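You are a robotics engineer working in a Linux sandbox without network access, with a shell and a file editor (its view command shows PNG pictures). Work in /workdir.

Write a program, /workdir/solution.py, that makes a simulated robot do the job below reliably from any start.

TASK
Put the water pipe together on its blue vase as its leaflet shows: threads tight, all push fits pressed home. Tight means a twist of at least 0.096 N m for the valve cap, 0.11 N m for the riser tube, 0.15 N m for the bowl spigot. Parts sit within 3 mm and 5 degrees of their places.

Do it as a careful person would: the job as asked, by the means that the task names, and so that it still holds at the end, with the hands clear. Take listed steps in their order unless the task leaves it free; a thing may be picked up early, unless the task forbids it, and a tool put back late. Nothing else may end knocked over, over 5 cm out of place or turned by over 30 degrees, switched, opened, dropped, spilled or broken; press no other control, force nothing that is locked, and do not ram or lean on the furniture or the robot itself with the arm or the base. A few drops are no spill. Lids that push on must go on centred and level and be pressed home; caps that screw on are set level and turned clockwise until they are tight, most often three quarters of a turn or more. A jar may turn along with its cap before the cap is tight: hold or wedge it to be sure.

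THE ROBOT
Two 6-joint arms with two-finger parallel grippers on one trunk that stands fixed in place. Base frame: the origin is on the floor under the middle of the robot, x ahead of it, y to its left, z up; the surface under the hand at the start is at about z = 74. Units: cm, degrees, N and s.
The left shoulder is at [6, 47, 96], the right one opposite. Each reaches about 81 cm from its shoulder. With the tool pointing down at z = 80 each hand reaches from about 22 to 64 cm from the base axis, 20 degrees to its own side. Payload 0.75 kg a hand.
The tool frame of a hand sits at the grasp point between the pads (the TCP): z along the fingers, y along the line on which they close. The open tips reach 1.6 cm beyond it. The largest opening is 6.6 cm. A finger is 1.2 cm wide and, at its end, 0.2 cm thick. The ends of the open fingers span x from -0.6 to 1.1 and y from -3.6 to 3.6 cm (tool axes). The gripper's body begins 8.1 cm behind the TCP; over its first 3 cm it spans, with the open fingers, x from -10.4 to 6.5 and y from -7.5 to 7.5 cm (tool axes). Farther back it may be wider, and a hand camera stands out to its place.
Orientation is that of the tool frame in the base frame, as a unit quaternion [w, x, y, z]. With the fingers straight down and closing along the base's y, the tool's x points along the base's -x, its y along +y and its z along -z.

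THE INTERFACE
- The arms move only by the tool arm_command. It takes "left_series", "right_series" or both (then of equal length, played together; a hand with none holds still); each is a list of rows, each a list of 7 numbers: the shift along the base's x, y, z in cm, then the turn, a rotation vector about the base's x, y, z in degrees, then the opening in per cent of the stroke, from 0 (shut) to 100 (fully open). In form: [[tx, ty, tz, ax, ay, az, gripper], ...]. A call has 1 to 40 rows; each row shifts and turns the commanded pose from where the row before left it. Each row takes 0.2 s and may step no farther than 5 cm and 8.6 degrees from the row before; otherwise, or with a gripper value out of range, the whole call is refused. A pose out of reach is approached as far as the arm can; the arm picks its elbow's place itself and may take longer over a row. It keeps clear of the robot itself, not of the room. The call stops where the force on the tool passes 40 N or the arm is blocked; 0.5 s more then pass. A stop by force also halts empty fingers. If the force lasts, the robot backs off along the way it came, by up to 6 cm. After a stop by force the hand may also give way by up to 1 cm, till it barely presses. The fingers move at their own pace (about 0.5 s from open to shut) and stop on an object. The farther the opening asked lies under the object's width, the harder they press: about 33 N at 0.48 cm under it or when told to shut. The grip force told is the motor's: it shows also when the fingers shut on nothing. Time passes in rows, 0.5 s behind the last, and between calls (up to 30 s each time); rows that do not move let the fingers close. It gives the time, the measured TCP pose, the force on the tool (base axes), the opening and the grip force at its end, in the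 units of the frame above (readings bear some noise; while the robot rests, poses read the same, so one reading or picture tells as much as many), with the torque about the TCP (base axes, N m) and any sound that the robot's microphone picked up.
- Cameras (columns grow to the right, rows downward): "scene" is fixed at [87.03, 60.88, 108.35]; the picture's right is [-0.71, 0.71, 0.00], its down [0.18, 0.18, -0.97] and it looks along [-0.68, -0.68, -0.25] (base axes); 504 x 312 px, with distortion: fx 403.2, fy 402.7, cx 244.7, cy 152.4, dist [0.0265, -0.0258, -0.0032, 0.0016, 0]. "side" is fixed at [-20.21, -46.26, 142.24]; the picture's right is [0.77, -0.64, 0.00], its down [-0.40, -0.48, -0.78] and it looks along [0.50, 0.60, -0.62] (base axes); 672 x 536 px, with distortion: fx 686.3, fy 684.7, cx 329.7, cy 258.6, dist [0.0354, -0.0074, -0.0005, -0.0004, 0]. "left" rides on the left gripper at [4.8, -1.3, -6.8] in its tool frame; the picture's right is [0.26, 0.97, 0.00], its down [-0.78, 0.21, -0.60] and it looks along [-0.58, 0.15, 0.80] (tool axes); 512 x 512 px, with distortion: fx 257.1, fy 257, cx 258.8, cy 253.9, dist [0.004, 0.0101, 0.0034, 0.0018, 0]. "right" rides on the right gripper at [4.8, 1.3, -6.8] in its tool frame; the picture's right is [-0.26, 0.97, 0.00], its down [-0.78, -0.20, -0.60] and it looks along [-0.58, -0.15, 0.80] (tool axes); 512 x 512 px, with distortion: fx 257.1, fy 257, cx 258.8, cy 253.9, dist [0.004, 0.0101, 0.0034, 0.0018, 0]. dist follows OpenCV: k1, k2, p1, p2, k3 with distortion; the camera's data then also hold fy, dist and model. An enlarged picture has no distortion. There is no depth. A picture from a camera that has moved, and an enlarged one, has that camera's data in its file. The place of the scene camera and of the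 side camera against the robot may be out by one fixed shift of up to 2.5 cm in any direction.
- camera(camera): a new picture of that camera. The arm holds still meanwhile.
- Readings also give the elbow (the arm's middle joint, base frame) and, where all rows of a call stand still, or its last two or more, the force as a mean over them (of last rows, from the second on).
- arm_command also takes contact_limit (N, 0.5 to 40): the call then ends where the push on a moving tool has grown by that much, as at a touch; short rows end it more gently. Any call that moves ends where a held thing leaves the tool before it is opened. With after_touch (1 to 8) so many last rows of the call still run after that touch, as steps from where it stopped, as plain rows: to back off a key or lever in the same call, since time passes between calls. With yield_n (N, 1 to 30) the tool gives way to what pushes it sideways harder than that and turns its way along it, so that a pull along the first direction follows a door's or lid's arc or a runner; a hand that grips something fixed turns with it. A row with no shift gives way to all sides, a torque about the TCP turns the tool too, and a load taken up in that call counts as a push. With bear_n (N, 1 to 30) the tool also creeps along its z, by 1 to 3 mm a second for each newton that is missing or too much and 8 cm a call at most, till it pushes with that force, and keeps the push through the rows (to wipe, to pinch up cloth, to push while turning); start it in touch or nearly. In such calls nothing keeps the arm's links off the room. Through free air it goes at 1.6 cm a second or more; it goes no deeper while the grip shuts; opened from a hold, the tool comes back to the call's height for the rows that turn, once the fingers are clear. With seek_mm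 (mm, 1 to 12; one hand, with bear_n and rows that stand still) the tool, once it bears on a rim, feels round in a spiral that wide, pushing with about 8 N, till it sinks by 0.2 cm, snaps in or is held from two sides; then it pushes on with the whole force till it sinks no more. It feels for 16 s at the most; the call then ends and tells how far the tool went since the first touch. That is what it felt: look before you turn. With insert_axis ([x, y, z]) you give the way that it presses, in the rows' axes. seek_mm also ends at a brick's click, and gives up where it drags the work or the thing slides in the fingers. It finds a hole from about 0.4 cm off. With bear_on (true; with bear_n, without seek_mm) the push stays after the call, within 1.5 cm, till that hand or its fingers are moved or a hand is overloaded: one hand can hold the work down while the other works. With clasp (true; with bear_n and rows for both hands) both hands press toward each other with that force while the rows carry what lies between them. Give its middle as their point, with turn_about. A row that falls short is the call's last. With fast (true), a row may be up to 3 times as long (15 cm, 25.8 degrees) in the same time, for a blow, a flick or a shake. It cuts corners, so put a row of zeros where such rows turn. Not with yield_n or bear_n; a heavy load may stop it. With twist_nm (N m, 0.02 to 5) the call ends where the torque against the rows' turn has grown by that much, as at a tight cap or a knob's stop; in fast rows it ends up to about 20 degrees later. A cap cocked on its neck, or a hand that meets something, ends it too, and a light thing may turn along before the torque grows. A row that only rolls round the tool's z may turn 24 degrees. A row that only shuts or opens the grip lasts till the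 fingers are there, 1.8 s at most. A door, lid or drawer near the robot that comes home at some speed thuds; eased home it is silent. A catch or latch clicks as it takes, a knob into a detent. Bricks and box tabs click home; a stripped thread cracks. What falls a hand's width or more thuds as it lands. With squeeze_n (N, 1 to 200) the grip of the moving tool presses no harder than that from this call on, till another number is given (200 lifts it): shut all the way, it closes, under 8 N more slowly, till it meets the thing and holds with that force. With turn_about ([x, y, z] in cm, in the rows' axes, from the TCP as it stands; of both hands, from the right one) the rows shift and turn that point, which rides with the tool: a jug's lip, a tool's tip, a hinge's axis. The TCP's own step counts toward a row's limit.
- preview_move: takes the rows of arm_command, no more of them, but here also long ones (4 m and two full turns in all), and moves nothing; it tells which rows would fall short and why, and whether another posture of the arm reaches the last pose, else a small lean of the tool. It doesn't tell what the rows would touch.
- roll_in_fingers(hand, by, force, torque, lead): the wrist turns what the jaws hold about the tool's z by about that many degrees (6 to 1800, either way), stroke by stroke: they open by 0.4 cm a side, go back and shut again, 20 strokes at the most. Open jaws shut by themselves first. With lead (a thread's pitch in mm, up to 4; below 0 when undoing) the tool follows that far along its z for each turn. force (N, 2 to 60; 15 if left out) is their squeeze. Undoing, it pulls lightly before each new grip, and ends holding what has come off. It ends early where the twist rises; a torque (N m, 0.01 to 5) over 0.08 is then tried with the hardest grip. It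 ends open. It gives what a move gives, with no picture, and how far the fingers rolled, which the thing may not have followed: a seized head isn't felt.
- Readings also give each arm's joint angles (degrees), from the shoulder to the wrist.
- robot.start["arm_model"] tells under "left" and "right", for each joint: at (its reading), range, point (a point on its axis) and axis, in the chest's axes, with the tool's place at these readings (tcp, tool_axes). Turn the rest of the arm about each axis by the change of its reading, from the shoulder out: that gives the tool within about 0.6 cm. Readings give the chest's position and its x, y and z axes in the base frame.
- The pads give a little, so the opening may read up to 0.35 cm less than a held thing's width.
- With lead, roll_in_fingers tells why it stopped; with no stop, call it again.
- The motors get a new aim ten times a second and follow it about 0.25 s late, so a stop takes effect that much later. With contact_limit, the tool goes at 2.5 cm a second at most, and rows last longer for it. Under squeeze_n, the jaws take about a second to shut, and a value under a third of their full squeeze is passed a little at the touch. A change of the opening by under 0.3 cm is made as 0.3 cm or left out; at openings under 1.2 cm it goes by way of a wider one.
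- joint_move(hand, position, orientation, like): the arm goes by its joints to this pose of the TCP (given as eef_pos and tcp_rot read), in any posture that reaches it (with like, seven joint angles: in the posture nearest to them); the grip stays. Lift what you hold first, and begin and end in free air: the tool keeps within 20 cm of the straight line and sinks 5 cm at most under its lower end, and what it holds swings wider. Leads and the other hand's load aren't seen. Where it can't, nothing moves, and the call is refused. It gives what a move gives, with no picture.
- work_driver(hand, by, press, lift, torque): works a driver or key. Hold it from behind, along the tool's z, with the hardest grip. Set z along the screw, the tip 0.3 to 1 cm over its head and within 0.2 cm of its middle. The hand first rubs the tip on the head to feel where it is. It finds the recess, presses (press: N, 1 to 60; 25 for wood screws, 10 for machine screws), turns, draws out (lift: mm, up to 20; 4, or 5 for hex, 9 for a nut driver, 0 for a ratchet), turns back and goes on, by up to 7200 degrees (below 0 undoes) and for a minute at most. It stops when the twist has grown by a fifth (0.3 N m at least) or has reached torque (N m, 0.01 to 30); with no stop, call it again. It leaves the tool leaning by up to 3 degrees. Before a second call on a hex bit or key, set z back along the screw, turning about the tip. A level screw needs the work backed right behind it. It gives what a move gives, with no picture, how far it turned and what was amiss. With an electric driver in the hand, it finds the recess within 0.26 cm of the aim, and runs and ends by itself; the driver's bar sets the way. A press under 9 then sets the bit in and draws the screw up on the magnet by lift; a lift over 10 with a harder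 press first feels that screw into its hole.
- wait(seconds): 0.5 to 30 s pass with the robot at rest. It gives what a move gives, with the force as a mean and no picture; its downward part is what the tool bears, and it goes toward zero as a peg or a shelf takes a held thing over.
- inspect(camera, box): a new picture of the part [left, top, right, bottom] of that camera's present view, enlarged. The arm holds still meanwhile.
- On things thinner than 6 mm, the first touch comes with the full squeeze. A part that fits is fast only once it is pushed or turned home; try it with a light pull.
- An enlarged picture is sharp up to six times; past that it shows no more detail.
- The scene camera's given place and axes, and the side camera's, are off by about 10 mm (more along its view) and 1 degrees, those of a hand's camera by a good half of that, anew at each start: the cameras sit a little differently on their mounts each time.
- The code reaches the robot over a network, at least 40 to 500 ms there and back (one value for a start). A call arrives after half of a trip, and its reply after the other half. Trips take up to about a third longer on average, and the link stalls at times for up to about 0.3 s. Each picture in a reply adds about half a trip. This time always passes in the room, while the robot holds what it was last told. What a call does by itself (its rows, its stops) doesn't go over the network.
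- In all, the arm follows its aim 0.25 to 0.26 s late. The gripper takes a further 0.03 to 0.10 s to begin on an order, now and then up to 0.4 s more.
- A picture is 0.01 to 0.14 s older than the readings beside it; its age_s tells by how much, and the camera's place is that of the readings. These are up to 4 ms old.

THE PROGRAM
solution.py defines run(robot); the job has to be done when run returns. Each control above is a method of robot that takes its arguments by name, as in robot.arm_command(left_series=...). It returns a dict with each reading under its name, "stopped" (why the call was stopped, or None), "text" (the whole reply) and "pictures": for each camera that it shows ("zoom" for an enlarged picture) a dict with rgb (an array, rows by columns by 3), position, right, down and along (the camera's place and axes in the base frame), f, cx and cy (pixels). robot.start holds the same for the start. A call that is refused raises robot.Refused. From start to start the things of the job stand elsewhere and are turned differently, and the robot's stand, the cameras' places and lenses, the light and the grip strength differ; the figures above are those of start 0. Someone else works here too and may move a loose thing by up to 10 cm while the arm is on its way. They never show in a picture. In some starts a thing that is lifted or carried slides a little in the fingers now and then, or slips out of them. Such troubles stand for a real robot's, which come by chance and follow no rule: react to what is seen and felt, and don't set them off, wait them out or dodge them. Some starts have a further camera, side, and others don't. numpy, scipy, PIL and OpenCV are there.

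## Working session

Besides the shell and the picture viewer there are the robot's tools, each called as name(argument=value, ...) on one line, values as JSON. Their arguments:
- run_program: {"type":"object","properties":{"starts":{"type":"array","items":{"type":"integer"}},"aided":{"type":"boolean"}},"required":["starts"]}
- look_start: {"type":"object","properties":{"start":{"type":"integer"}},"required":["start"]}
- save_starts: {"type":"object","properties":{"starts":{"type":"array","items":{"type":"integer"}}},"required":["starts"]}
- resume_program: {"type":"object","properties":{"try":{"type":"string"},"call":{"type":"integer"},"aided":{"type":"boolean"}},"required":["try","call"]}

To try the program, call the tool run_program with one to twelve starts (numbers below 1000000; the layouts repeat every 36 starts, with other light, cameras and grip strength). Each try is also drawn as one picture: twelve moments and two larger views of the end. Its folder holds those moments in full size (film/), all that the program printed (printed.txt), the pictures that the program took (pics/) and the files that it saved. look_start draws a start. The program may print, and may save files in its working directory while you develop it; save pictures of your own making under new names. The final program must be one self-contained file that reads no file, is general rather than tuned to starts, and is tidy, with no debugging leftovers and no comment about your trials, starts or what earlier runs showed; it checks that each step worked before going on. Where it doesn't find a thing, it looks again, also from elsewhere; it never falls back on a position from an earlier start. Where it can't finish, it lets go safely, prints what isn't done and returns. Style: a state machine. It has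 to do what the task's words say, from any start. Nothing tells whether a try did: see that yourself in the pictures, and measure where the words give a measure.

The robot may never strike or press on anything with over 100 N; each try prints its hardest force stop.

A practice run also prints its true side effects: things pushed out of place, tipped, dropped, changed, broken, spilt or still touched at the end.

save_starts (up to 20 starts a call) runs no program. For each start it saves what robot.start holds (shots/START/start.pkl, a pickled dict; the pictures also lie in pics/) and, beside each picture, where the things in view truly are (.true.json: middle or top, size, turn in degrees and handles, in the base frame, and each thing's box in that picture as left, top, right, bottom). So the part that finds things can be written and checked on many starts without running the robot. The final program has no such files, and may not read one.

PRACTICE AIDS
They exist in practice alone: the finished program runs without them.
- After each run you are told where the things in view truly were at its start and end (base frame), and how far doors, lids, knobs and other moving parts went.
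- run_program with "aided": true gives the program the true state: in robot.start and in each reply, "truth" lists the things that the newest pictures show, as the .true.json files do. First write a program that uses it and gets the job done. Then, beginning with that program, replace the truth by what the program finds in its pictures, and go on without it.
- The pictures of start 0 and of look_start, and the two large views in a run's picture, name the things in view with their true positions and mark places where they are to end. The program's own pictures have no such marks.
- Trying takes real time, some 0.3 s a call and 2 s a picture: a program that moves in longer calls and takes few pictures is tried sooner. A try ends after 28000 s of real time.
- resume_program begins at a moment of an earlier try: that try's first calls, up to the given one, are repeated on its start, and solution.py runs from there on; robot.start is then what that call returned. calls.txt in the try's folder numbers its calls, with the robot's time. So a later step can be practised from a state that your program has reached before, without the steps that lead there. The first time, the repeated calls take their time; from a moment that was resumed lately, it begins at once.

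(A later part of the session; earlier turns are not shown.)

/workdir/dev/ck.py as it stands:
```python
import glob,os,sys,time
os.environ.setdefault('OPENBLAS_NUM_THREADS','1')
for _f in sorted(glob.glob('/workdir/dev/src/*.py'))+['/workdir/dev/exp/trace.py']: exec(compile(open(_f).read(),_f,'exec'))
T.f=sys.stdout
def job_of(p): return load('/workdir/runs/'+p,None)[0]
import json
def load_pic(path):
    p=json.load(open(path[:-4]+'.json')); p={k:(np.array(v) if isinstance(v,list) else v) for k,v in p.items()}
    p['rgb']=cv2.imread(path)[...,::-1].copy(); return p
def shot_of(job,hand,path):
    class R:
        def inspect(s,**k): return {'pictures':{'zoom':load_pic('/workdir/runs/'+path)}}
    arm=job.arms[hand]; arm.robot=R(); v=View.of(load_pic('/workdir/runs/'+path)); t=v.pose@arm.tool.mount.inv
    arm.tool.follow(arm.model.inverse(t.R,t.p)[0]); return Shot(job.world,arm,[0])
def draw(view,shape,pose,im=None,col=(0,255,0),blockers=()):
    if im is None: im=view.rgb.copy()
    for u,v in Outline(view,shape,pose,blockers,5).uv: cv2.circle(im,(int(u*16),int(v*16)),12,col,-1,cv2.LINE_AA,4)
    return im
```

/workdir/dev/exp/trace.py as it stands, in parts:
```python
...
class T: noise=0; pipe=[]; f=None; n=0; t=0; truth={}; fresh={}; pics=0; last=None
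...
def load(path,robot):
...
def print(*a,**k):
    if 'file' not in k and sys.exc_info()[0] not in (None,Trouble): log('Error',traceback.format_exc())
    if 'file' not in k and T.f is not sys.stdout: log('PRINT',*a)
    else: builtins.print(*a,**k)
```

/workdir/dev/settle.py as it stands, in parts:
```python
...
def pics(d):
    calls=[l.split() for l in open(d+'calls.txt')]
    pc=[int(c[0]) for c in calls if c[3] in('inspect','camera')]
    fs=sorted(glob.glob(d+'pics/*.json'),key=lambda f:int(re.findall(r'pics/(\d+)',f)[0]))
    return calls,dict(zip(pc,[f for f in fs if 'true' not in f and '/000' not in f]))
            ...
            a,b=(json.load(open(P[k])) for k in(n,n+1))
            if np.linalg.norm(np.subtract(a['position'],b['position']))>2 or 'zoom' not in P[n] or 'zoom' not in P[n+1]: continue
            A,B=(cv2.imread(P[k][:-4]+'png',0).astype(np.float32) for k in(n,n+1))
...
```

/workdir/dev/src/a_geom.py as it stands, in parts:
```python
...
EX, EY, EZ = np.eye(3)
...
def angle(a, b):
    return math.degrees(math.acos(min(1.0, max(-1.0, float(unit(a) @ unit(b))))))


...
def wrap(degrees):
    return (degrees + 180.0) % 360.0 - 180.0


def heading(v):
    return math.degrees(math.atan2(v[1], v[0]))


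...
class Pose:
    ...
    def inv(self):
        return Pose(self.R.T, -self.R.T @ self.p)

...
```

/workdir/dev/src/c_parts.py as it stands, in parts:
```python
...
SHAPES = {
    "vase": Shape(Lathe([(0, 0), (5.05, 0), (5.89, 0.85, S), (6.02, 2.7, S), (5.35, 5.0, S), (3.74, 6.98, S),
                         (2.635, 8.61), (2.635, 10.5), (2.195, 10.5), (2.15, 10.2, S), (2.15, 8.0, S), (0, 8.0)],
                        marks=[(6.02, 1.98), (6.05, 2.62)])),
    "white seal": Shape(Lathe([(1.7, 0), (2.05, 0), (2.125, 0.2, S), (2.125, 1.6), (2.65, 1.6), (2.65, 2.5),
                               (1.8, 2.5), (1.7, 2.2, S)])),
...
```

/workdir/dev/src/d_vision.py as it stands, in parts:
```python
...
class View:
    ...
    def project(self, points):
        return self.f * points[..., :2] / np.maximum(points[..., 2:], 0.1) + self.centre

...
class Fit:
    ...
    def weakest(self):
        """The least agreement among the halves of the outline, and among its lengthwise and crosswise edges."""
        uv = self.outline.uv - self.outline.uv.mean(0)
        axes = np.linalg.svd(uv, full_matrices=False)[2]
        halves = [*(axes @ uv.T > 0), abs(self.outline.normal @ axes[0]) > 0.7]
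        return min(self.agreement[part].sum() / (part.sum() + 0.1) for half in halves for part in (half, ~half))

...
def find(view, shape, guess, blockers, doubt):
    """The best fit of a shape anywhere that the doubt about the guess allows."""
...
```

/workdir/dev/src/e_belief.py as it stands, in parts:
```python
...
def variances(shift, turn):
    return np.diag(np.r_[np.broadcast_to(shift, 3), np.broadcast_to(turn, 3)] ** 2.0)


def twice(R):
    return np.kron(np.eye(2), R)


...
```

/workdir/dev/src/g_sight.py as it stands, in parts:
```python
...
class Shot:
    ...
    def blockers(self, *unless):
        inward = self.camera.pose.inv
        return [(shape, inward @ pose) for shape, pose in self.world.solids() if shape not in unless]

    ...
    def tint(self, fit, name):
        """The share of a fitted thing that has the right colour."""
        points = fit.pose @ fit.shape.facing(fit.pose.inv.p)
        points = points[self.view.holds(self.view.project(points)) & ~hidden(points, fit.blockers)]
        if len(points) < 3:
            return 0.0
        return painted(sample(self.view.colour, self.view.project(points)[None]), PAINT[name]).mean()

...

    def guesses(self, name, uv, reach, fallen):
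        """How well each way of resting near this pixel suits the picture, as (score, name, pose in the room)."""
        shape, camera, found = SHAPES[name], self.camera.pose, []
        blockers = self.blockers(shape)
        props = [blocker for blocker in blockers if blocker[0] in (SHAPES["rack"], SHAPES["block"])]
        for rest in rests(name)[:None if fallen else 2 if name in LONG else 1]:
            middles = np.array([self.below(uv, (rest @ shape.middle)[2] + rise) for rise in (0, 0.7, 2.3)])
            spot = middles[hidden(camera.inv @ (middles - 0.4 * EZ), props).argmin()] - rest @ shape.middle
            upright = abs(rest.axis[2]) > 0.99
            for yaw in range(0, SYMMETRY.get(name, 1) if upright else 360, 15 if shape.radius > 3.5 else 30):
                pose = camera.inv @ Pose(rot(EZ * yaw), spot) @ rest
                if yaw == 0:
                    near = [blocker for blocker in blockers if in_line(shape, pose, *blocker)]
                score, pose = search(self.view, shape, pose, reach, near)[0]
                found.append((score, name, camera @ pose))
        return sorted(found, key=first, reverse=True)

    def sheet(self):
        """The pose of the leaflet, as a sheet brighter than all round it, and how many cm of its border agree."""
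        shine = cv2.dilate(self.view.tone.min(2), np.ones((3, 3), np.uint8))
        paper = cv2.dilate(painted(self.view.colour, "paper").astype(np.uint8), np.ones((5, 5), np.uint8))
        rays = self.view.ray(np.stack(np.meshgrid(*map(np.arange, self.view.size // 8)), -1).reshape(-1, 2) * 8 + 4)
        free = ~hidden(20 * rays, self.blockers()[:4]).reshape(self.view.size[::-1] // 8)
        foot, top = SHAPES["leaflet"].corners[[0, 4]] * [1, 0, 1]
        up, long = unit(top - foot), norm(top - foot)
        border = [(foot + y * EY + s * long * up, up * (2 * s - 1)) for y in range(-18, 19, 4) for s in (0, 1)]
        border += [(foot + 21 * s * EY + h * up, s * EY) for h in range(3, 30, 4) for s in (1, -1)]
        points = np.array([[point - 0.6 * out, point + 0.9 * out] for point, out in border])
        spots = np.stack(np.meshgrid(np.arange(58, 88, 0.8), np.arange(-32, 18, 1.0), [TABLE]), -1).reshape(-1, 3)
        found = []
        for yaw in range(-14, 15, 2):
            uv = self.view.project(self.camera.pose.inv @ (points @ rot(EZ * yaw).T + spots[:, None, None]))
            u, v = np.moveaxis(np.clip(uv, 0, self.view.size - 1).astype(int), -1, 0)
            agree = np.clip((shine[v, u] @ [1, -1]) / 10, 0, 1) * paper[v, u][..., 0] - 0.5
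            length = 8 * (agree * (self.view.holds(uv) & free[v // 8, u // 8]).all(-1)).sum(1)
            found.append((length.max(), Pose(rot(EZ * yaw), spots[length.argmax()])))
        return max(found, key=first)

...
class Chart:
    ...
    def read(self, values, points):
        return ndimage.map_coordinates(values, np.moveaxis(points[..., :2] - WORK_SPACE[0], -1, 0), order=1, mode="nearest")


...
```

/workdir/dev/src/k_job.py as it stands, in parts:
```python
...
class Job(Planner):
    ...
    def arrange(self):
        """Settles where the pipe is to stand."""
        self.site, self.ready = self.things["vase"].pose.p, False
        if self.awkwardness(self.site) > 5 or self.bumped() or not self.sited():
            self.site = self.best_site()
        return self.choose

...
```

View /tmp/t.png

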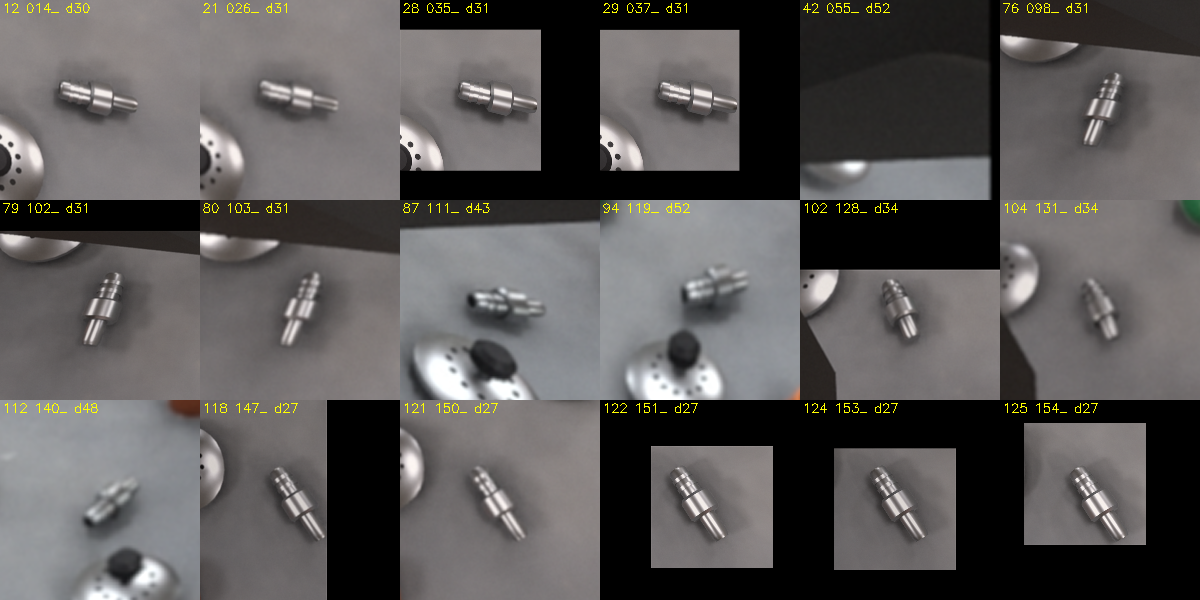

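```bash
cd /workdir/dev; cat src/d_vision.py | sed -n 60,263p; grep -n "hose spigot" src/c_parts.py
```

```text
    def grain(self):
        """The picture's noise, as the slope that it causes where the picture is smoothest."""
        slope = (self.tone[:, 2:] - self.tone[:, :-2]) / 2
        rough = cv2.blur(((slope - cv2.blur(slope, (7, 7))) ** 2).mean(2), (15, 15))
        return max(math.sqrt(np.percentile(rough[::5, ::5], 25)), 0.1)

    def crisp(self):
        """The pixels on crisp edges, which soft shadows and highlights lack: rows, columns, clearness, direction."""
        gx, gy = (cv2.Sobel(self.tone, cv2.CV_32F, 1 - k, k, scale=0.125) for k in (0, 1))
        sx, sy = (g - cv2.GaussianBlur(g, (0, 0), 2.5) for g in (gx, gy))
        mean = np.full((1, 3), 1 / 3, np.float32)
        xx, xy, yy, own = (cv2.transform(x, mean) for x in (gx * gx, gx * gy, gy * gy, gx * sx + gy * sy))
        slope = np.sqrt(xx + yy) + 1e-6
        own = np.minimum(1.5 * own / slope, slope)
        v, u = np.nonzero((own > 1.8 * self.grain)[1:-1, 1:-1])
        v, u = v + 1, u + 1
        direction = np.arctan2(*(cv2.blur(x, (3, 3))[v, u] for x in (2 * xy, xx - yy))) / 2
        du, dv = np.round(np.cos(direction)).astype(int), np.round(np.sin(direction)).astype(int)
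        ridge = (slope[v, u] >= slope[v + dv, u + du]) & (slope[v, u] >= slope[v - dv, u - du])
        v, u = v[ridge], u[ridge]
        return v, u, 1 / (1 + (2.6 * self.grain / own[v, u]) ** 4 + (0.7 / own[v, u]) ** 2), direction[ridge]

    def response(self):
        """For each edge direction, how clearly each pixel lies on or beside such an edge (0 to 1)."""
        (v, u, clear, direction), size, factor = self.source or (self.crisp, self.size, 1)
        maps = []
        for k in range(self.BINS):
            full = np.zeros(size[::-1], np.float32)
            full[v, u] = clear * np.maximum(np.cos(2 * direction - 2 * math.pi * k / self.BINS), 0) ** 4
            maps.append(np.tanh(3.5 * factor * cv2.GaussianBlur(pooled(full, factor), (0, 0), 1.0)))
        return np.stack(maps)


def pooled(image, factor):
    h, w = image.shape[0] // factor, image.shape[1] // factor
    return cv2.resize(image[:h * factor, :w * factor], (w, h), interpolation=cv2.INTER_AREA)


def sample(image, uv):
    uv = uv.astype(np.float32)
    return cv2.remap(image, uv[..., 0], uv[..., 1], cv2.INTER_LINEAR, borderMode=cv2.BORDER_REPLICATE)


class Outline:
    """The edges of a shape as a view would show them. Poses are in the camera's frame."""

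    def __init__(self, view, shape, pose, blockers=(), spacing=3.0):
        step = spacing * max((pose @ shape.middle)[2], 3.0) / view.f
        place, tangent, _, outline = shape.edges(pose.inv.p, max(step, shape.radius / 70))
        points, tangent = pose @ place, tangent @ pose.R.T
        seen = view.holds(view.project(points)) & (points[:, 2] > 0.5)
        seen[seen] = ~hidden(points[seen], blockers)
        self.share = seen.mean() if len(seen) else 0.0
        self.points, tangent, self.outer = points[seen], tangent[seen], outline[seen]
        self.uv = view.project(self.points)
        self.normal = unit(view.project(self.points + 0.01 * tangent) - self.uv)[:, ::-1] * [1, -1]
        self.weight = np.where(self.outer, 1.0, 0.7)
        self.length = len(self.uv) * max(step, shape.radius / 70)
        self.breadth = min(2.5, 0.25 * spacing / step)


def hidden(points, blockers):
    """Which points in the camera's frame lie behind one of these placed shapes."""
    behind = np.zeros(len(points), bool)
    for shape, pose in blockers:
        if not behind.all():
            behind[~behind] = shape.hides(pose.inv @ points[~behind], pose.inv.p)
    return behind


def in_line(shape, pose, other, where):
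    a, b = pose @ shape.middle, where @ other.middle
    if norm(b) <= other.radius or norm(a) <= shape.radius:
        return True
    cone = math.degrees(math.asin(shape.radius / norm(a)) + math.asin(other.radius / norm(b)))
    return angle(a, b) < cone and norm(b) - other.radius < norm(a) + shape.radius


def slide(view, outline, reach):
    """The score of an outline at every shift of up to reach pixels."""
    total = np.zeros((2 * reach + 1, 2 * reach + 1), np.float32)
    bins = np.round(np.arctan2(outline.normal[:, 1], outline.normal[:, 0]) / math.pi * View.BINS).astype(int) % View.BINS
    response, (w, h) = view.response, view.size
    corners = np.round(outline.uv).astype(int) - reach
    for (u, v), k, weight in zip(corners.tolist(), bins.tolist(), outline.weight.tolist()):
        u0, v0, u1, v1 = max(u, 0), max(v, 0), min(u + 2 * reach + 1, w), min(v + 2 * reach + 1, h)
        total[v0 - v:v1 - v, u0 - u:u1 - u] += weight * response[k, v0:v1, u0:u1]
    return total / (outline.weight.sum() + 3.0) * min(1.0, 0.5 + outline.share)


def search(view, shape, pose, reach, blockers=(), keep=1):
    """The best places for a shape within reach cm across the line of sight, as (score, pose)."""
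    middle = pose @ shape.middle
    small = view.shrunk(view.f / max(norm(middle), 2.5 * shape.radius) * min(shape.radius, 2.5) / 22)
    outline = Outline(small, shape, pose, blockers, 2.0)
    pixels = int(np.clip(reach * small.f / middle[2], 2, 150))
    score = slide(small, outline, pixels)
    v, u = np.nonzero(score >= cv2.dilate(score, np.ones((7, 7), np.uint8)))
    value = score[v, u] - 0.04 * ((u - pixels) ** 2 + (v - pixels) ** 2) / pixels ** 2
    found = []
    for i in np.argsort(-value)[:keep]:
        ray = small.ray(small.project(middle) + [u[i] - pixels, v[i] - pixels])
        found.append((float(value[i]), pose.turned(swing(middle, ray), np.zeros(3))))
    return found


def edges_near(view, outline, reach, most=5):
    """For each outline point, the offsets (pixels) of the clearest edges along its normal, and their clearness."""
    steps = np.arange(-reach - 4, reach + 5)
    across = outline.uv[:, None] + outline.normal[:, None] * steps[:, None]
    along = outline.normal[:, None, ::-1] * [1, -1]
    lines = [sample(view.tone, across + k * along) for k in outline.breadth * np.array([-1, -0.5, 0, 0.5, 1])]
    mean = sum(lines) / 5
    rise = (mean[:, 2:] - mean[:, :-2]) / 2
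    slope = np.sqrt((rise ** 2).mean(2))
    low, mid, high = slope[:, 2:-4], slope[:, 3:-3] + 1e-6, slope[:, 4:-2]
    own = np.clip(mid - (rise[:, 3:-3] * (rise[:, :-6] + rise[:, 6:])).mean(2) / (2 * mid), 1e-3, mid + 1e-3)
    askew = (((lines[4] - lines[0])[:, 4:-4] / (2 * outline.breadth)) ** 2).mean(2)
    clear = ((mid >= low) & (mid > high)) / (1 + (2.0 * view.grain / own) ** 4 + 0.35 / own + 8 * askew / mid ** 2)
    offset = steps[4:-4] + np.clip(0.5 * (high - low) / np.maximum(2 * mid - low - high, 1e-6), -0.5, 0.5)
    best = np.argsort(-clear * np.exp(-0.3 * (offset / reach) ** 2), 1)[:, :most]
    return np.take_along_axis(offset, best, 1), np.take_along_axis(clear, best, 1)


class Fit:
    """A shape drawn onto the edges of a view, starting from a guess whose covariance is doubt (cm, degrees)."""

    def __init__(self, view, shape, guess, blockers, doubt, begin=None):
        self.view, self.shape, self.pose, self.blockers = view, shape, begin or guess, blockers
        self.score, self.share, self.root, self.rest = 0.0, 0.0, np.zeros((6, 6)), np.zeros(6)
        prior = np.linalg.inv(doubt)
        size = view.f / max((guess @ shape.middle)[2], 3.0) * min(shape.radius, 2.5)
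        self.fine = max(1.0, size / 110)
        for width in (size / 18, size / 40, size / 80, 0):
            if not self.improve(max(width, self.fine), guess, prior):
                self.score = self.share = 0.0
                break

    def improve(self, width, guess, prior):
        outline = self.outline = Outline(self.view, self.shape, self.pose, self.blockers, max(3.0, 1.5 * width))
        if len(outline.uv) < 8:
            return False
        offset, clear = edges_near(self.view, outline, int(2.5 * width) + 1)
        X, n = outline.points, outline.normal
        pull = np.c_[n, -(n * X[:, :2]).sum(1) / X[:, 2]] * self.view.f / X[:, 2:]
        J = np.c_[pull, np.radians(cross(X - self.pose @ self.shape.middle, pull))]
        strayed = difference(self.pose, guess, self.shape.middle)
        change = np.zeros(6)
        for scale in np.linspace(width, max(0.6 * width, self.fine), 6):
            votes = clear * np.exp(-0.5 * (((J @ change)[:, None] - offset) / scale) ** 2) + 1e-9
            aim = (votes ** 2 * offset).sum(1) / (votes ** 2).sum(1)
            weight = outline.weight * votes.max(1) * min(1.0, 40.0 / len(X)) / (0.7 * scale) ** 2
            H, g = J.T @ (J * weight[:, None]), J.T @ (weight * aim)
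            change = np.linalg.solve(H + prior, g - prior @ strayed)
        self.pose = nudged(self.pose, change, self.shape.middle)
        self.agreement = votes.max(1)
        self.score = float((self.agreement * outline.weight).sum() / (outline.weight.sum() + 2.0))
        self.share = outline.share
        self.root = np.linalg.cholesky(H + 1e-6 * np.eye(6)).T
        self.rest = np.linalg.solve(self.root.T, g - H @ change)
        return True

    def weakest(self):
        """The least agreement among the halves of the outline, and among its lengthwise and crosswise edges."""
        uv = self.outline.uv - self.outline.uv.mean(0)
        axes = np.linalg.svd(uv, full_matrices=False)[2]
        halves = [*(axes @ uv.T > 0), abs(self.outline.normal @ axes[0]) > 0.7]
        return min(self.agreement[part].sum() / (part.sum() + 0.1) for half in halves for part in (half, ~half))

    def misfit(self, pose):
        """Six numbers, in standard deviations, that tell how badly another pose suits the same edges."""
        if self.shape.round:
            pose = spun_like(pose, self.pose)
        return self.root @ difference(pose, self.pose, self.shape.middle) - self.rest


def find(view, shape, guess, blockers, doubt):
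    """The best fit of a shape anywhere that the doubt about the guess allows."""
    blockers = [blocker for blocker in blockers if in_line(shape, guess, *blocker)]
    if shape.round:
        spin = np.outer(*[np.r_[0, 0, 0, guess.axis]] * 2)
        doubt = (np.eye(6) - spin) @ doubt @ (np.eye(6) - spin) + 9 * spin
    middle = guess @ shape.middle
    sight, swung = unit(middle), doubt[:3, 3:] @ np.linalg.inv(doubt[3:, 3:])
    loose = np.sqrt(np.diag(doubt[:3, :3] - 0.97 * swung @ doubt[3:, :3]).max())
    unlike = math.hypot(math.sqrt(sight @ doubt[:3, :3] @ sight) / norm(middle), math.radians(np.diag(doubt)[3:].max() ** 0.5))
    count = int((unlike * max(shape.radius, 2.5) / 0.09) ** 2)
    random, fits = np.random.default_rng(0), []
    for scale in (1.5, 0.4, 0.15, 0.05) if count > 40 else (1.5,):
        changes = random.multivariate_normal(np.zeros(6), scale * doubt, min(count, 24 if scale > 1 else 12))
        along = changes[:, 3:] @ swung.T
        changes[:, :3] = along + np.outer((changes[:, :3] - along) @ sight, sight)
        around = guess if scale > 0.3 else fits[0].pose
        starts = sorted((found for change in [np.zeros(6), *changes] for found in search(
            view, shape, nudged(around, change, shape.middle), 3 * loose * min(scale, 1) ** 0.5, blockers, 2)), key=first)
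        fits += [Fit(view, shape, guess, blockers, doubt, pose) for score, pose in starts[-3:] if score >= starts[-1][0] - 0.1]
        fits.sort(key=lambda fit: -fit.score)
        if fits[0].score > 0.62:
            break
    return fits[0]
27:    "hose spigot": Shape(Lathe([(0, 0), (0.39, 0), (0.49, 0.23, S), (0.49, 1.3), (0.8, 1.3), (0.94, 1.44), (0.94, 2.36),
66:    "steel": ((-60, 300), (0.0, 0.14), (0.0, 4.0), ["dish", "hub", "lid", "riser", "hose spigot"]),
```

```bash
cd /workdir/dev; cat > /tmp/t.py <<'E'
import sys; sys.path.insert(0,'/workdir/dev')
from ck import *
from settle import pics
run='042_start88'; j=job_of(run+'/ck_0164_arrange.pkl'); calls,P=pics('/workdir/runs/'+run+'/'); ims=[]
name='hose spigot'; shape=SHAPES[name]
for n in (28,29,79,122,124,125):
    shot=shot_of(j,1,P[n][len('/workdir/runs/'):-4]+'png'); cam=shot.camera.pose
    uv=shot.view.project(cam.inv@np.array([34.3,-16,74.9])); doubt = twice(cam.R.T) @ variances([0.5, 0.5, 0.9], 5.0) @ twice(cam.R)
    for score,_,g in shot.guesses(name,uv,1.0,False)[:2]:
        f=find(shot.view,shape,cam.inv@g,shot.blockers(shape),doubt); p=cam@f.pose
        print(n,round(score,2),'fit',round(f.score,2),'share',round(f.share,2),'weak',round(f.weakest(),2),'tint',round(shot.tint(f,name),2),p@shape.middle,round(angle(p.axis,EZ)),round(heading(p.axis)))
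    ims.append(cv2.resize(draw(shot.view,shape,f.pose)[::-1,::-1,::-1],(330,330)))
cv2.imwrite('/tmp/t.png',np.vstack([np.hstack(ims[:3]),np.hstack(ims[3:])]))
E
python3 /tmp/t.py
```

```text
28 0.42 fit 0.51 share 1.0 weak 0.36 tint 1.0 [ 34.46 -15.88  75.02] 90 43
28 0.4 fit 0.18 share 1.0 weak 0.14 tint 1.0 [ 34.46 -16.05  74.28] 88 53
29 0.43 fit 0.52 share 1.0 weak 0.38 tint 1.0 [ 34.46 -15.88  75.02] 90 43
29 0.41 fit 0.18 share 1.0 weak 0.15 tint 1.0 [ 34.47 -16.02  74.41] 87 54
79 0.26 fit 0.26 share 1.0 weak 0.21 tint 1.0 [ 34.68 -16.26  74.99] 91 35
79 0.24 fit 0.15 share 1.0 weak 0.12 tint 1.0 [ 34.71 -16.8   74.84] 2 -56
122 0.47 fit 0.22 share 1.0 weak 0.14 tint 0.99 [ 34.27 -15.83  74.5 ] 2 32
122 0.39 fit 0.17 share 1.0 weak 0.16 tint 0.99 [ 34.49 -16.07  74.82] 90 32
124 0.48 fit 0.19 share 1.0 weak 0.16 tint 0.97 [ 34.29 -15.83  75.69] 3 -133
124 0.41 fit 0.25 share 1.0 weak 0.22 tint 0.99 [ 34.42 -15.98  74.81] 89 48
125 0.46 fit 0.19 share 1.0 weak 0.11 tint 1.0 [ 34.27 -16.27  76.79] 4 90
125 0.39 fit 0.2 share 1.0 weak 0.15 tint 0.99 [ 34.49 -16.13  75.03] 90 36
```

View /tmp/t.png

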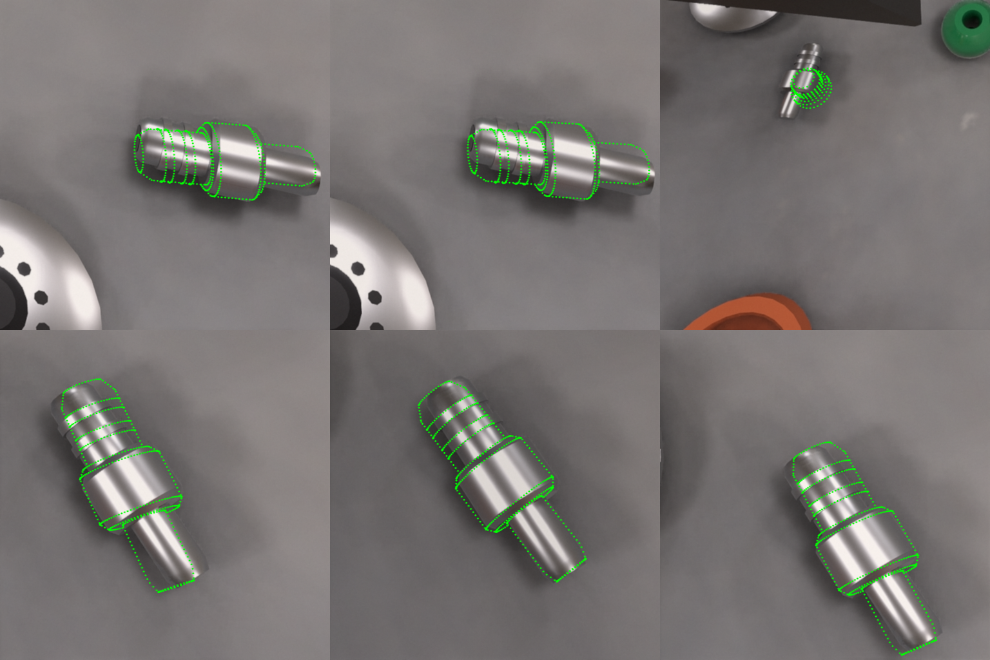

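```bash
cd /workdir/dev; cat > /tmp/t.py <<'E'
import sys; sys.path.insert(0,'/workdir/dev')
from ck import *
from settle import pics
name='hose spigot'; shape=SHAPES[name]
TR={88:(34.1,-15.8,44),75:(42.9,-10.9,71),81:(51.4,-25.9,24),87:(38.2,11.9,-13),90:(50.3,5.8,-82),96:(26.8,15,81),98:(50.1,13.3,-58),100:(31.3,13.3,38),102:(26.5,-19.4,-137)}
import inspect as I
src=open('/workdir/dev/src/g_sight.py').read()
def variant(step):
    g=dict(globals()); t=src[src.index('    def guesses'):src.index('    def sheet')].replace('15 if shape.radius > 3.5 else 30',str(step))
    exec('class X:\n'+t,g); return g['X'].guesses
G={s:variant(s) for s in (30,15,10)}
for s,(x,y,h) in TR.items():
  run=f'042_start{s}'; ckf=sorted(glob.glob(f'/workdir/runs/{run}/ck_*arrange.pkl'))[0]; j=job_of(ckf[14:]); N=T.n; calls,P=pics('/workdir/runs/'+run+'/'); cnt=0; last=None
  j.things[name].trust=0
  for n in P:
    if n>N or n<10: continue
    c=json.load(open(P[n])); v=np.array([x,y,74.9])-c['position']; z=v@c['along']; u=np.array([c['cx']+c['f']*(v@c['right'])/z,c['cy']+c['f']*(v@c['down'])/z])
    if c['f']<1500 or z<0 or abs(u-330).max()>230 or c['position']==last or cnt>2: continue
    last=c['position']; cnt+=1
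    hand=int('right' in ' '.join(calls[n-1][3:])) if any(k in ' '.join(calls[n-1][3:]) for k in('left','right')) else int(c['position'][1]<0)
    shot=shot_of(j,hand,P[n][14:-4]+'png'); cam=shot.camera.pose
    uv=shot.view.project(cam.inv@np.array([x+.2,y,74.9])); doubt = twice(cam.R.T) @ variances([0.5, 0.5, 0.9], 5.0) @ twice(cam.R); out=[]
    for st,g in G.items():
        t0=time.process_time(); gs=g(shot,name,uv,1.0,True); fs=[find(shot.view,shape,cam.inv@q,shot.blockers(shape),doubt) for sc,_,q in gs[:2] if sc>max(.26,gs[0][0]-.08)]
        f=max(fs,key=lambda f:f.score,default=None)
        out.append(f"| {gs[0][0]:.2f} t{angle(gs[0][2].axis,EZ):.0f} "+(f"{f.score:.2f} w{f.weakest():.2f} d{wrap(heading((cam@f.pose).axis)-h):.0f} {time.process_time()-t0:.1f}s" if f else ''))
    print(s,n,*out,flush=True)
E
python3 /tmp/t.py
```

```text
88 26 | 0.44 t101 0.51 w0.37 d-1 0.2s | 0.59 t90 0.51 w0.36 d-1 0.2s | 0.57 t90 0.51 w0.36 d-1 0.3s
88 28 | 0.42 t101 0.51 w0.37 d-1 0.2s | 0.59 t90 0.51 w0.36 d-1 0.2s | 0.57 t90 0.51 w0.36 d-1 0.3s
88 29 | 0.43 t90 0.52 w0.39 d-1 0.2s | 0.60 t90 0.52 w0.38 d-1 0.2s | 0.58 t90 0.52 w0.38 d-1 0.3s
75 29 | 0.48 t101 0.28 w0.22 d-5 0.3s | 0.62 t90 0.51 w0.41 d0 0.2s | 0.64 t90 0.51 w0.41 d0 0.3s
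75 86 | 0.53 t90 0.59 w0.55 d0 0.2s | 0.65 t90 0.59 w0.54 d0 0.3s | 0.68 t90 0.59 w0.54 d0 0.3s
81 62 | 0.60 t101 0.50 w0.39 d-2 0.2s | 0.60 t101 0.50 w0.39 d-2 0.2s | 0.64 t89 0.50 w0.40 d-2 0.2s
81 63 | 0.61 t101 0.49 w0.38 d-2 0.2s | 0.61 t101 0.49 w0.38 d-2 0.2s | 0.64 t89 0.49 w0.38 d-2 0.2s
81 68 | 0.56 t101 0.51 w0.44 d-2 0.2s | 0.56 t101 0.52 w0.44 d-2 0.2s | 0.64 t90 0.52 w0.44 d-2 0.3s
87 46 | 0.46 t100 0.53 w0.49 d-1 0.3s | 0.67 t89 0.53 w0.49 d-1 0.3s | 0.61 t89 0.53 w0.49 d-1 0.4s
87 48 | 0.45 t100 0.52 w0.48 d-0 0.3s | 0.67 t89 0.52 w0.49 d-1 0.3s | 0.61 t89 0.52 w0.49 d-1 0.4s
87 64 | 0.39 t101 0.42 w0.29 d0 0.3s | 0.50 t90 0.43 w0.27 d-0 0.2s | 0.48 t90 0.43 w0.28 d-0 0.3s
90 52 | 0.26 t89 0.12 w0.10 d110 0.2s | 0.26 t89 0.12 w0.10 d110 0.3s | 0.28 t89 0.12 w0.09 d95 0.4s
90 54 | 0.25 t100  | 0.26 t89  | 0.27 t100 0.13 w0.11 d90 0.4s
90 73 | 0.31 t90 0.43 w0.00 d144 0.2s | 0.31 t90 0.43 w0.00 d144 0.2s | 0.32 t101 0.37 w0.00 d151 0.2s
96 28 | 0.60 t102 0.61 w0.53 d-0 0.3s | 0.62 t91 0.61 w0.53 d-0 0.3s | 0.74 t91 0.61 w0.53 d-0 0.3s
98 35 | 0.61 t92 0.60 w0.54 d1 0.2s | 0.61 t92 0.60 w0.54 d1 0.2s | 0.61 t92 0.60 w0.54 d1 0.3s
98 38 | 0.60 t92 0.59 w0.53 d1 0.2s | 0.60 t92 0.59 w0.53 d1 0.2s | 0.60 t92 0.59 w0.53 d1 0.3s
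98 46 | 0.58 t92 0.58 w0.55 d1 0.2s | 0.58 t92 0.58 w0.55 d1 0.2s | 0.58 t92 0.58 w0.55 d1 0.4s
100 47 | 0.51 t89 0.48 w0.35 d1 0.2s | 0.56 t89 0.49 w0.36 d1 0.2s | 0.60 t89 0.49 w0.35 d1 0.2s
100 50 | 0.51 t89 0.49 w0.37 d1 0.2s | 0.54 t89 0.49 w0.36 d1 0.2s | 0.60 t89 0.49 w0.37 d1 0.3s
100 51 | 0.51 t89 0.50 w0.38 d1 0.2s | 0.54 t89 0.49 w0.37 d1 0.2s | 0.59 t89 0.49 w0.37 d1 0.2s
102 111 | 0.30 t2 0.19 w0.14 d-106 0.2s | 0.30 t2 0.24 w0.19 d91 0.2s | 0.30 t2 0.21 w0.08 d-178 0.3s
102 144 | 0.38 t2 0.18 w0.11 d26 0.2s | 0.40 t91 0.21 w0.08 d92 0.2s | 0.40 t91 0.21 w0.04 d92 0.3s
102 145 | 0.36 t2 0.20 w0.10 d119 0.2s | 0.40 t91 0.22 w0.15 d-89 0.2s | 0.40 t91 0.23 w0.17 d-88 0.2s
```

```bash
cd /workdir/dev; W=175 ./rg 042_start91 955 1040 | cut -c1-175
```

```text
955 pipe whi73 bla75 hub51 hos54 [43.52 -14.22] 119 [44.0 -13.0 83.0] 121.0 t0
955 l riser None 0.55 0.2 -1 [43.45 -14.19 91.89] t0.6 loc [0.02 -0. 10.81] TRUE [44.0 -13.0 91.8] t0
955 CONFIRM riser False 0.03 0.55 0
956 l 25 [38.44 -7.78 94.28] F [-0.9 -1. -4.] w 6.56 0.0 
957 pipe vas57 whi74 val58 bla65 hub57 hos?40 [43.54 -14.21] 119 [44.0 -13.0 83.0] 121.0 t0
957 l riser ok 0.52 0.94 1 [43.44 -14.17 91.83] t1.8 loc [-0.04 -0.02 10.76] TRUE [44.0 -13.0 91.8] t0
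958 pipe whi81 val60 bla64 hub60 hos?40 [43.54 -14.2] 119 [44.0 -13.0 83.0] 121.0 t0
958 l riser ok 0.55 0.95 0 [43.43 -14.16 91.83] t2.1 loc [-0.05 -0.02 10.76] TRUE [44.0 -13.0 91.8] t0
958 CONFIRM riser True -0.02 1.92 0
958 STATE choose collar 1908s cpu 374 285M
958 ERRAND right collar 9.74 [34.27 -0.97 86.47] [0. -0.27] tilts 5.35 68.76
958 STATE take collar 1908s cpu 375 285M
959 r 29 [42.02 -28.29 81.36] F [0.2 0.8 1.4] w 5.1 0.1 
960 r collar ok 0.54 1.0 5 [40.24 -28.85 73.28] t176.8 TRUE [41.3 -27.8 75.3] t0
961 r 8 [41.7 -28.04 78.19] F [1.5 -1. 1.9] w 5.1 0.0 miss [0.1 0.2 -0.5]
962 r collar ok 0.41 1.0 0 [40.22 -28.8 73.27] t177.2 TRUE [41.3 -27.8 75.3] t0
963 r 5 [41.68 -28.02 76.66] F [0.6 -1.4 1.5] w 5.1 0.1 miss [1.2 -0.6 0.2]
964 r 4 [41.42 -27.95 75.99] F [0.8 -0.5 2.4] w 5.1 0.1 miss [-0.9 0.2 -0.6]
965 r 3 [41.4 -27.93 75.68] F [0.5 -0.8 4.] w 5.08 0.1 miss [-0.3 -0. 0.5]
966 r 1 [41.43 -27.9 75.68] F [-2.3 -2. 4.4] w 3.51 29.0 
967 r 6 [41.3 -27.97 79.91] F [0.8 -0.2 -4.9] w 3.51 28.8 miss [-1.9 -0.8 -2.3]
968 r collar ok 0.52 0.96 0 [40. -28.86 77.47] t175.2 loc [0.19 0.03 1.2] TRUE [41.1 -27.9 79.6] t1
968 STATE carry collar 1930s cpu 376 285M
968 ERRAND right collar 7.71 [34.24 -0.96 86.45] [0.11 0.01] tilts 3.16 71.55
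968 STATE offer collar 1930s cpu 376 285M
969 l 35 [27.96 44.71 110.9] F [4. -2.2 0.8] w 6.56 0.0 
970 r 37 [33.78 -1.2 86.94] F [-1.3 -2.5 1.8] w 3.51 29.2 
971 r collar ok 0.44 0.96 2 [35.03 -0.12 85.78] t100.1 loc [0.19 0.04 1.17] TRUE [33.7 -0.8 86.4] t74
971 ERRAND left collar 5.25 fit [-0.36 0.72] tilts 71.55 84.01
971 STATE take collar 1949s cpu 379 285M
972 l 33 [29.75 4.41 87.53] F [-0.3 0. 2.3] w 5.05 0.0 
973 l collar False 0.13 0.84 -1 [35.01 0.08 85.97] t100.0 loc [0.19 0.04 1.17] TRUE [33.7 -0.7 86.4] t74
974 r collar ok 0.46 0.96 1 [35.02 -0.03 85.84] t98.4 loc [0.19 0.04 1.17] TRUE [33.7 -0.7 86.4] t74
975 l 8 [31.55 2.78 86.7] F [-3.2 3. 2.5] w 5.05 0.0 miss [0.6 2.6 -1.]
976 l collar False 0.15 0.7 -1 [35.02 0.08 86.] t98.4 loc [0.19 0.04 1.17] TRUE [33.7 -0.7 86.4] t74
977 r collar ok 0.45 0.96 0 [35. -0. 85.84] t98.0 loc [0.2 0.04 1.17] TRUE [33.7 -0.7 86.4] t74
978 l 5 [32.5 1.39 86.32] F [-1.5 3. 3.1] w 5.05 0.0 miss [1.2 0.2 0.7]
979 l 4 [32.76 1.03 86.19] F [-2.6 3.3 2.8] w 5.05 0.1 miss [0.2 0.2 -0.4]
980 l 2 [32.86 1.11 85.85] F [-1.5 3.4 3.2] w 5.05 0.1 miss [1. 1. -0.2]
981 l 1 [33.51 1.18 86.13] F [0.7 1.2 2.3] w 0.0 20.7 
981 PRINT In 'take': the fingers closed to 0.0 cm at the collar.
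981 STATE recover collar 1967s cpu 380 285M
982 l 1 [33.42 1.14 86.05] F [0.7 -0.2 1.8] w 0.81 0.3 
983 l 8 [29.7 4.77 87.43] F [3.1 -2.1 -3.9] w 0.81 0.1 miss [-9.2 -2.3 -2.7]
983 STATE choose collar 1971s cpu 380 285M
983 STATE carry collar 1971s cpu 380 285M
983 ERRAND right collar 8.11 [33.98 -0.73 86.35] [0.1 0.01] tilts 70.43 71.57
983 STATE offer collar 1971s cpu 380 285M
984 r 19 [33.95 -1.22 87.55] F [0.8 -0.4 -3.8] w 3.51 29.0 
985 r collar ok 0.46 0.98 2 [34.99 0.01 86.35] t105.7 loc [0.26 0.03 1.1] TRUE [33.8 -0.8 87.1] t73
985 ERRAND left collar 5.62 fit [-0.36 0.72] tilts 34.89 84.01
985 STATE take collar 1976s cpu 380 285M
986 l 24 [33.02 3.74 91.33] F [-1.8 4.1 -0.4] w 5.05 0.1 
987 l collar False 0.26 0.7 -1 [35.06 0.15 86.73] t105.5 loc [0.26 0.03 1.1] TRUE [33.8 -0.7 87.3] t73
988 r collar ok 0.38 0.98 0 [35.01 0.08 86.56] t105.6 loc [0.25 0.02 1.09] TRUE [33.8 -0.7 87.3] t73
989 l 6 [34.27 2.73 89.46] F [0.4 1.6 -0.4] w 5.05 0.1 miss [2.4 0.2 0.3]
990 l collar False 0.2 0.55 -1 [35.07 0.14 86.77] t105.6 loc [0.25 0.02 1.09] TRUE [33.8 -0.7 87.4] t73
991 r collar ok 0.4 0.98 0 [35.02 0.1 86.62] t105.5 loc [0.24 0.02 1.08] TRUE [33.8 -0.7 87.4] t73
992 l 6 [33.83 1.86 88.16] F [-3.3 4.9 0.6] w 5.05 0.1 miss [-3.7 -0.2 -0.]
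993 l 5 [34.2 1.86 88.18] F [-3.8 4.7 0.9] w 5.05 0.1 miss [0.1 -0.1 0.5]
994 l 5 [34.29 1.81 87.82] F [-2.9 5.3 0.7] w 5.05 0.1 miss [0.2 1.7 -0.8]
995 l 4 [34.36 1.62 87.91] F [-3.6 5.7 0.7] w 5.05 0.1 miss [0.6 -0. 0.2]
996 l 5 [34.18 1.53 87.41] F [-2. 2.5 1.3] w 5.05 0.1 miss [-1.6 -0.6 -1.6]
997 l 1 [34.24 1.49 87.49] F [-0.8 0.3 2.5] w 3.48 28.8 
998 r 1 [33.72 -0.88 87.95] F [-0.4 0.1 -1.9] w 4.59 0.0 
999 r 8 [31.39 -3.93 89.34] F [3. 3. -4.3] w 4.59 0.0 miss [0.4 -0.8 1.7]
1000 l collar False 0.14 0.89 -1 [34.89 0.38 86.84] t105.7 loc [1.04 0. 1.1] TRUE [33.6 -0.5 87.4] t74
1001 r 24 [29.55 -4.78 89.39] F [0.1 -0.2 -3.6] w 6.59 0.0 
1002 r collar ok 0.55 0.97 2 [34.72 0.31 86.62] t109.9 loc [1.09 0.07 1.08] TRUE [33.5 -0.5 87.3] t74
1002 STATE carry collar 2006s cpu 382 285M
1002 ERRAND left collar 4.84 fit [0.15 0.79] tilts 31.57 88.26
1002 STATE fit collar 2006s cpu 382 285M
1003 r 36 [27.69 -42.3 111.48] F [0.4 2.4 -3.5] w 6.59 0.0 
1004 l 34 [42.15 -13.36 99.06] F [-1.7 5.2 1.5] w 3.48 28.9 
1005 pipe ris?59 [43.53 -14.2] 119 [44.0 -13.0 83.0] 121.0 t0
1005 l collar False 0.19 1.0 -1 [43.36 -14.32 99.74] t0.2 loc [1.09 0.07 1.08] TRUE [43.9 -13.4 97.6] t176
1006 r 27 [46.09 -20.58 100.53] F [-5.8 -1.6 0.5] w 6.59 0.0 
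1007 pipe vas79 whi83 val71 bla81 hub59 ris60 hos60 [43.56 -14.18] 118 [44.0 -13.0 83.0] 121.0 t0
1007 r collar ok 0.48 0.33 3 [43.37 -14.18 100.03] t6.4 loc [0.77 0.06 1.] TRUE [43.9 -13.4 97.6] t176
1008 pipe bla84 ris63 hos60 [43.57 -14.19] 118 [44.0 -13.0 83.0] 121.0 t0
1008 r collar False 0.22 0.87 -1 [43.37 -14.18 100.02] t6.4 loc [0.77 0.06 1.] TRUE [43.9 -13.4 97.6] t176
1009 l 6 [42.17 -13.75 98.75] F [0.7 -1. 3.9] w 3.48 29.2 miss [-1.7 -3.9 14.]
1010 l 6 [42.16 -13.68 98.79] F [1.9 -4.1 9.6] w 3.48 28.8 miss [-2. -3.2 14.1]
1011 l 5 [42.14 -13.67 98.56] F [-0.1 -3.1 14.2] w 3.43 26.9 miss [-2.3 -3.2 11.9]
1012 l 5 [42.16 -13.65 98.52] F [2.1 -4.5 16.8] w 3.43 27.2 miss [-1.9 -2.9 11.6]
1012 PRINT In 'fit': the left hand met something on its way.
1012 STATE recover collar 2038s cpu 384 285M
1013 l 5 [42.58 -13.05 97.61] F [0.1 -3.7 4.5] w 3.43 27.5 {'heard': 'pop'} miss [4.1 6. -16.2]
1013 STATE choose collar 2040s cpu 384 285M
1013 STATE carry collar 2040s cpu 384 285M
1013 ERRAND left collar 8.8 fit [0.27 0.44] tilts 81.07 82.36
1013 STATE fit collar 2040s cpu 384 285M
1014 l 12 [42.51 -12.95 97.65] F [2.5 -5. 4.3] w 3.43 26.9 
1015 Z ball 87.5/88.4/89.3 colla 94.4/96.5/98.6 white 82.9/84.3/85.6 hub 76.8/83.1/89.4 valve 87.8/88.9/89.9 black 87.9/88.9/89.9 hose 88.4/90.5/92.6 riser 87.6/91.9/96.2
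1015 pipe ris?40 [43.57 -14.19] 118 [44.0 -13.1 83.1] 121.0 t2
1015 l collar False 0.23 0.93 -1 [43.62 -13.88 98.53] t2.0 loc [0.77 0.06 1.] TRUE [44.2 -12.9 96.5] t160
1016 r 17 [45.76 -21.11 98.78] F [1.1 -0.1 1.9] w 6.59 0.1 
1017 Z ball 87.5/88.4/89.3 colla 94.5/96.5/98.5 white 82.9/84.3/85.6 hub 76.8/83.1/89.3 valve 87.8/88.9/89.9 black 87.9/88.9/89.8 hose 88.4/90.5/92.6 riser 87.6/91.9/96.2
1017 pipe val68 bla69!8 hub59!10 ris49 hos46 [43.61 -13.83] 119 [44.0 -13.0 83.1] 121.0 t2
1017 r collar False 0.34 0.92 -1 [43.64 -13.84 98.46] t2.1 loc [0.77 0.06 0.98] TRUE [44.2 -12.9 96.5] t161
1018 pipe ris?44 hos47 [43.62 -13.83] 119 [44.0 -13.0 83.1] 121.0 t2
1018 r collar False 0.31 0.92 -1 [43.64 -13.84 98.46] t2.1 loc [0.77 0.06 0.98] TRUE [44.2 -12.9 96.5] t161
1018 PRINT In 'fit': the collar was not seen where it should be.
1018 STATE recover collar 2048s cpu 387 285M
1019 l 3 [42.39 -12.8 97.66] F [3.8 -6.5 0.7] w 3.43 26.9 miss [-1.1 1.2 -13.]
1019 STATE choose collar 2052s cpu 387 285M
1020 r 28 [43.41 -16.64 106.13] F [1.5 0. -2.5] w 6.59 0.1 
1021 r collar ok 0.67 0.83 17 [43.61 -13.9 96.57] t161.4 loc [0.01 -0.01 1.54] TRUE [44.1 -12.7 96.5] t162
1021 STATE carry collar 2058s cpu 388 285M
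1021 ERRAND left collar 6.4 fit [0.3 0.33] tilts 79.04 82.85
1021 STATE fit collar 2058s cpu 388 285M
1022 l 37 [43.85 -11.6 94.8] F [0.1 -0.6 2.] w 0.0 21.3 STOP 11: the held thing left the tool 
1022 PRINT In 'fit': the collar slipped out of the left hand.
1022 STATE recover collar 2063s cpu 388 285M
1022 STATE choose collar 2063s cpu 388 285M
1023 r 18 [44.98 -15.05 100.75] F [1.5 -1.5 1.5] w 6.59 0.2 
1024 r collar None 0.26 0.32 -1 [46.15 -12.22 94.37] t116.9 TRUE [43.9 -12.9 90.6] t180
1025 r 30 [49.59 -15.98 100.64] F [-8.2 -2.8 -0.5] w 6.59 0.1 
1026 r collar False 0.34 0.61 -1 [46.15 -12.22 94.37] t116.9 TRUE [43.9 -12.9 90.6] t180
1027 r 34 [40.56 -14.59 98.82] F [1.5 0.7 1.6] w 6.59 0.0 
1028 r collar False 0.46 1.0 -1 [46.15 -12.22 94.37] t116.9 TRUE [43.9 -12.9 90.6] t180
1029 l 34 [27.71 44.37 111.77] F [3.9 -1. 1.9] w 0.0 21.2 
1030 r 40 [45.43 -14.26 97.64] F [-4.1 -4.5 -0.4] w 6.59 0.1 
1031 r 4 [45.44 -14.26 97.64] F [-4.4 -2.8 -0.4] w 6.59 0.0 
1034 r riser False 0.51 1.0 -1 [43.42 -14.04 91.82] t1.0 loc [-0. 0. 10.74] TRUE [44.0 -13.0 91.9] t0
1034 r riser False 0.54 0.87 -1 [43.47 -14.1 91.85] t0.6 loc [-0. 0. 10.74] TRUE [44.0 -13.0 91.9] t0
1035 r 26 [27.42 -42.43 111.14] F [3.9 1.5 2.8] w 6.59 0.1 
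1036 l 26 [40.52 12.82 94.5] F [-2.6 4.2 -0.2] w 6.59 0.0 
```

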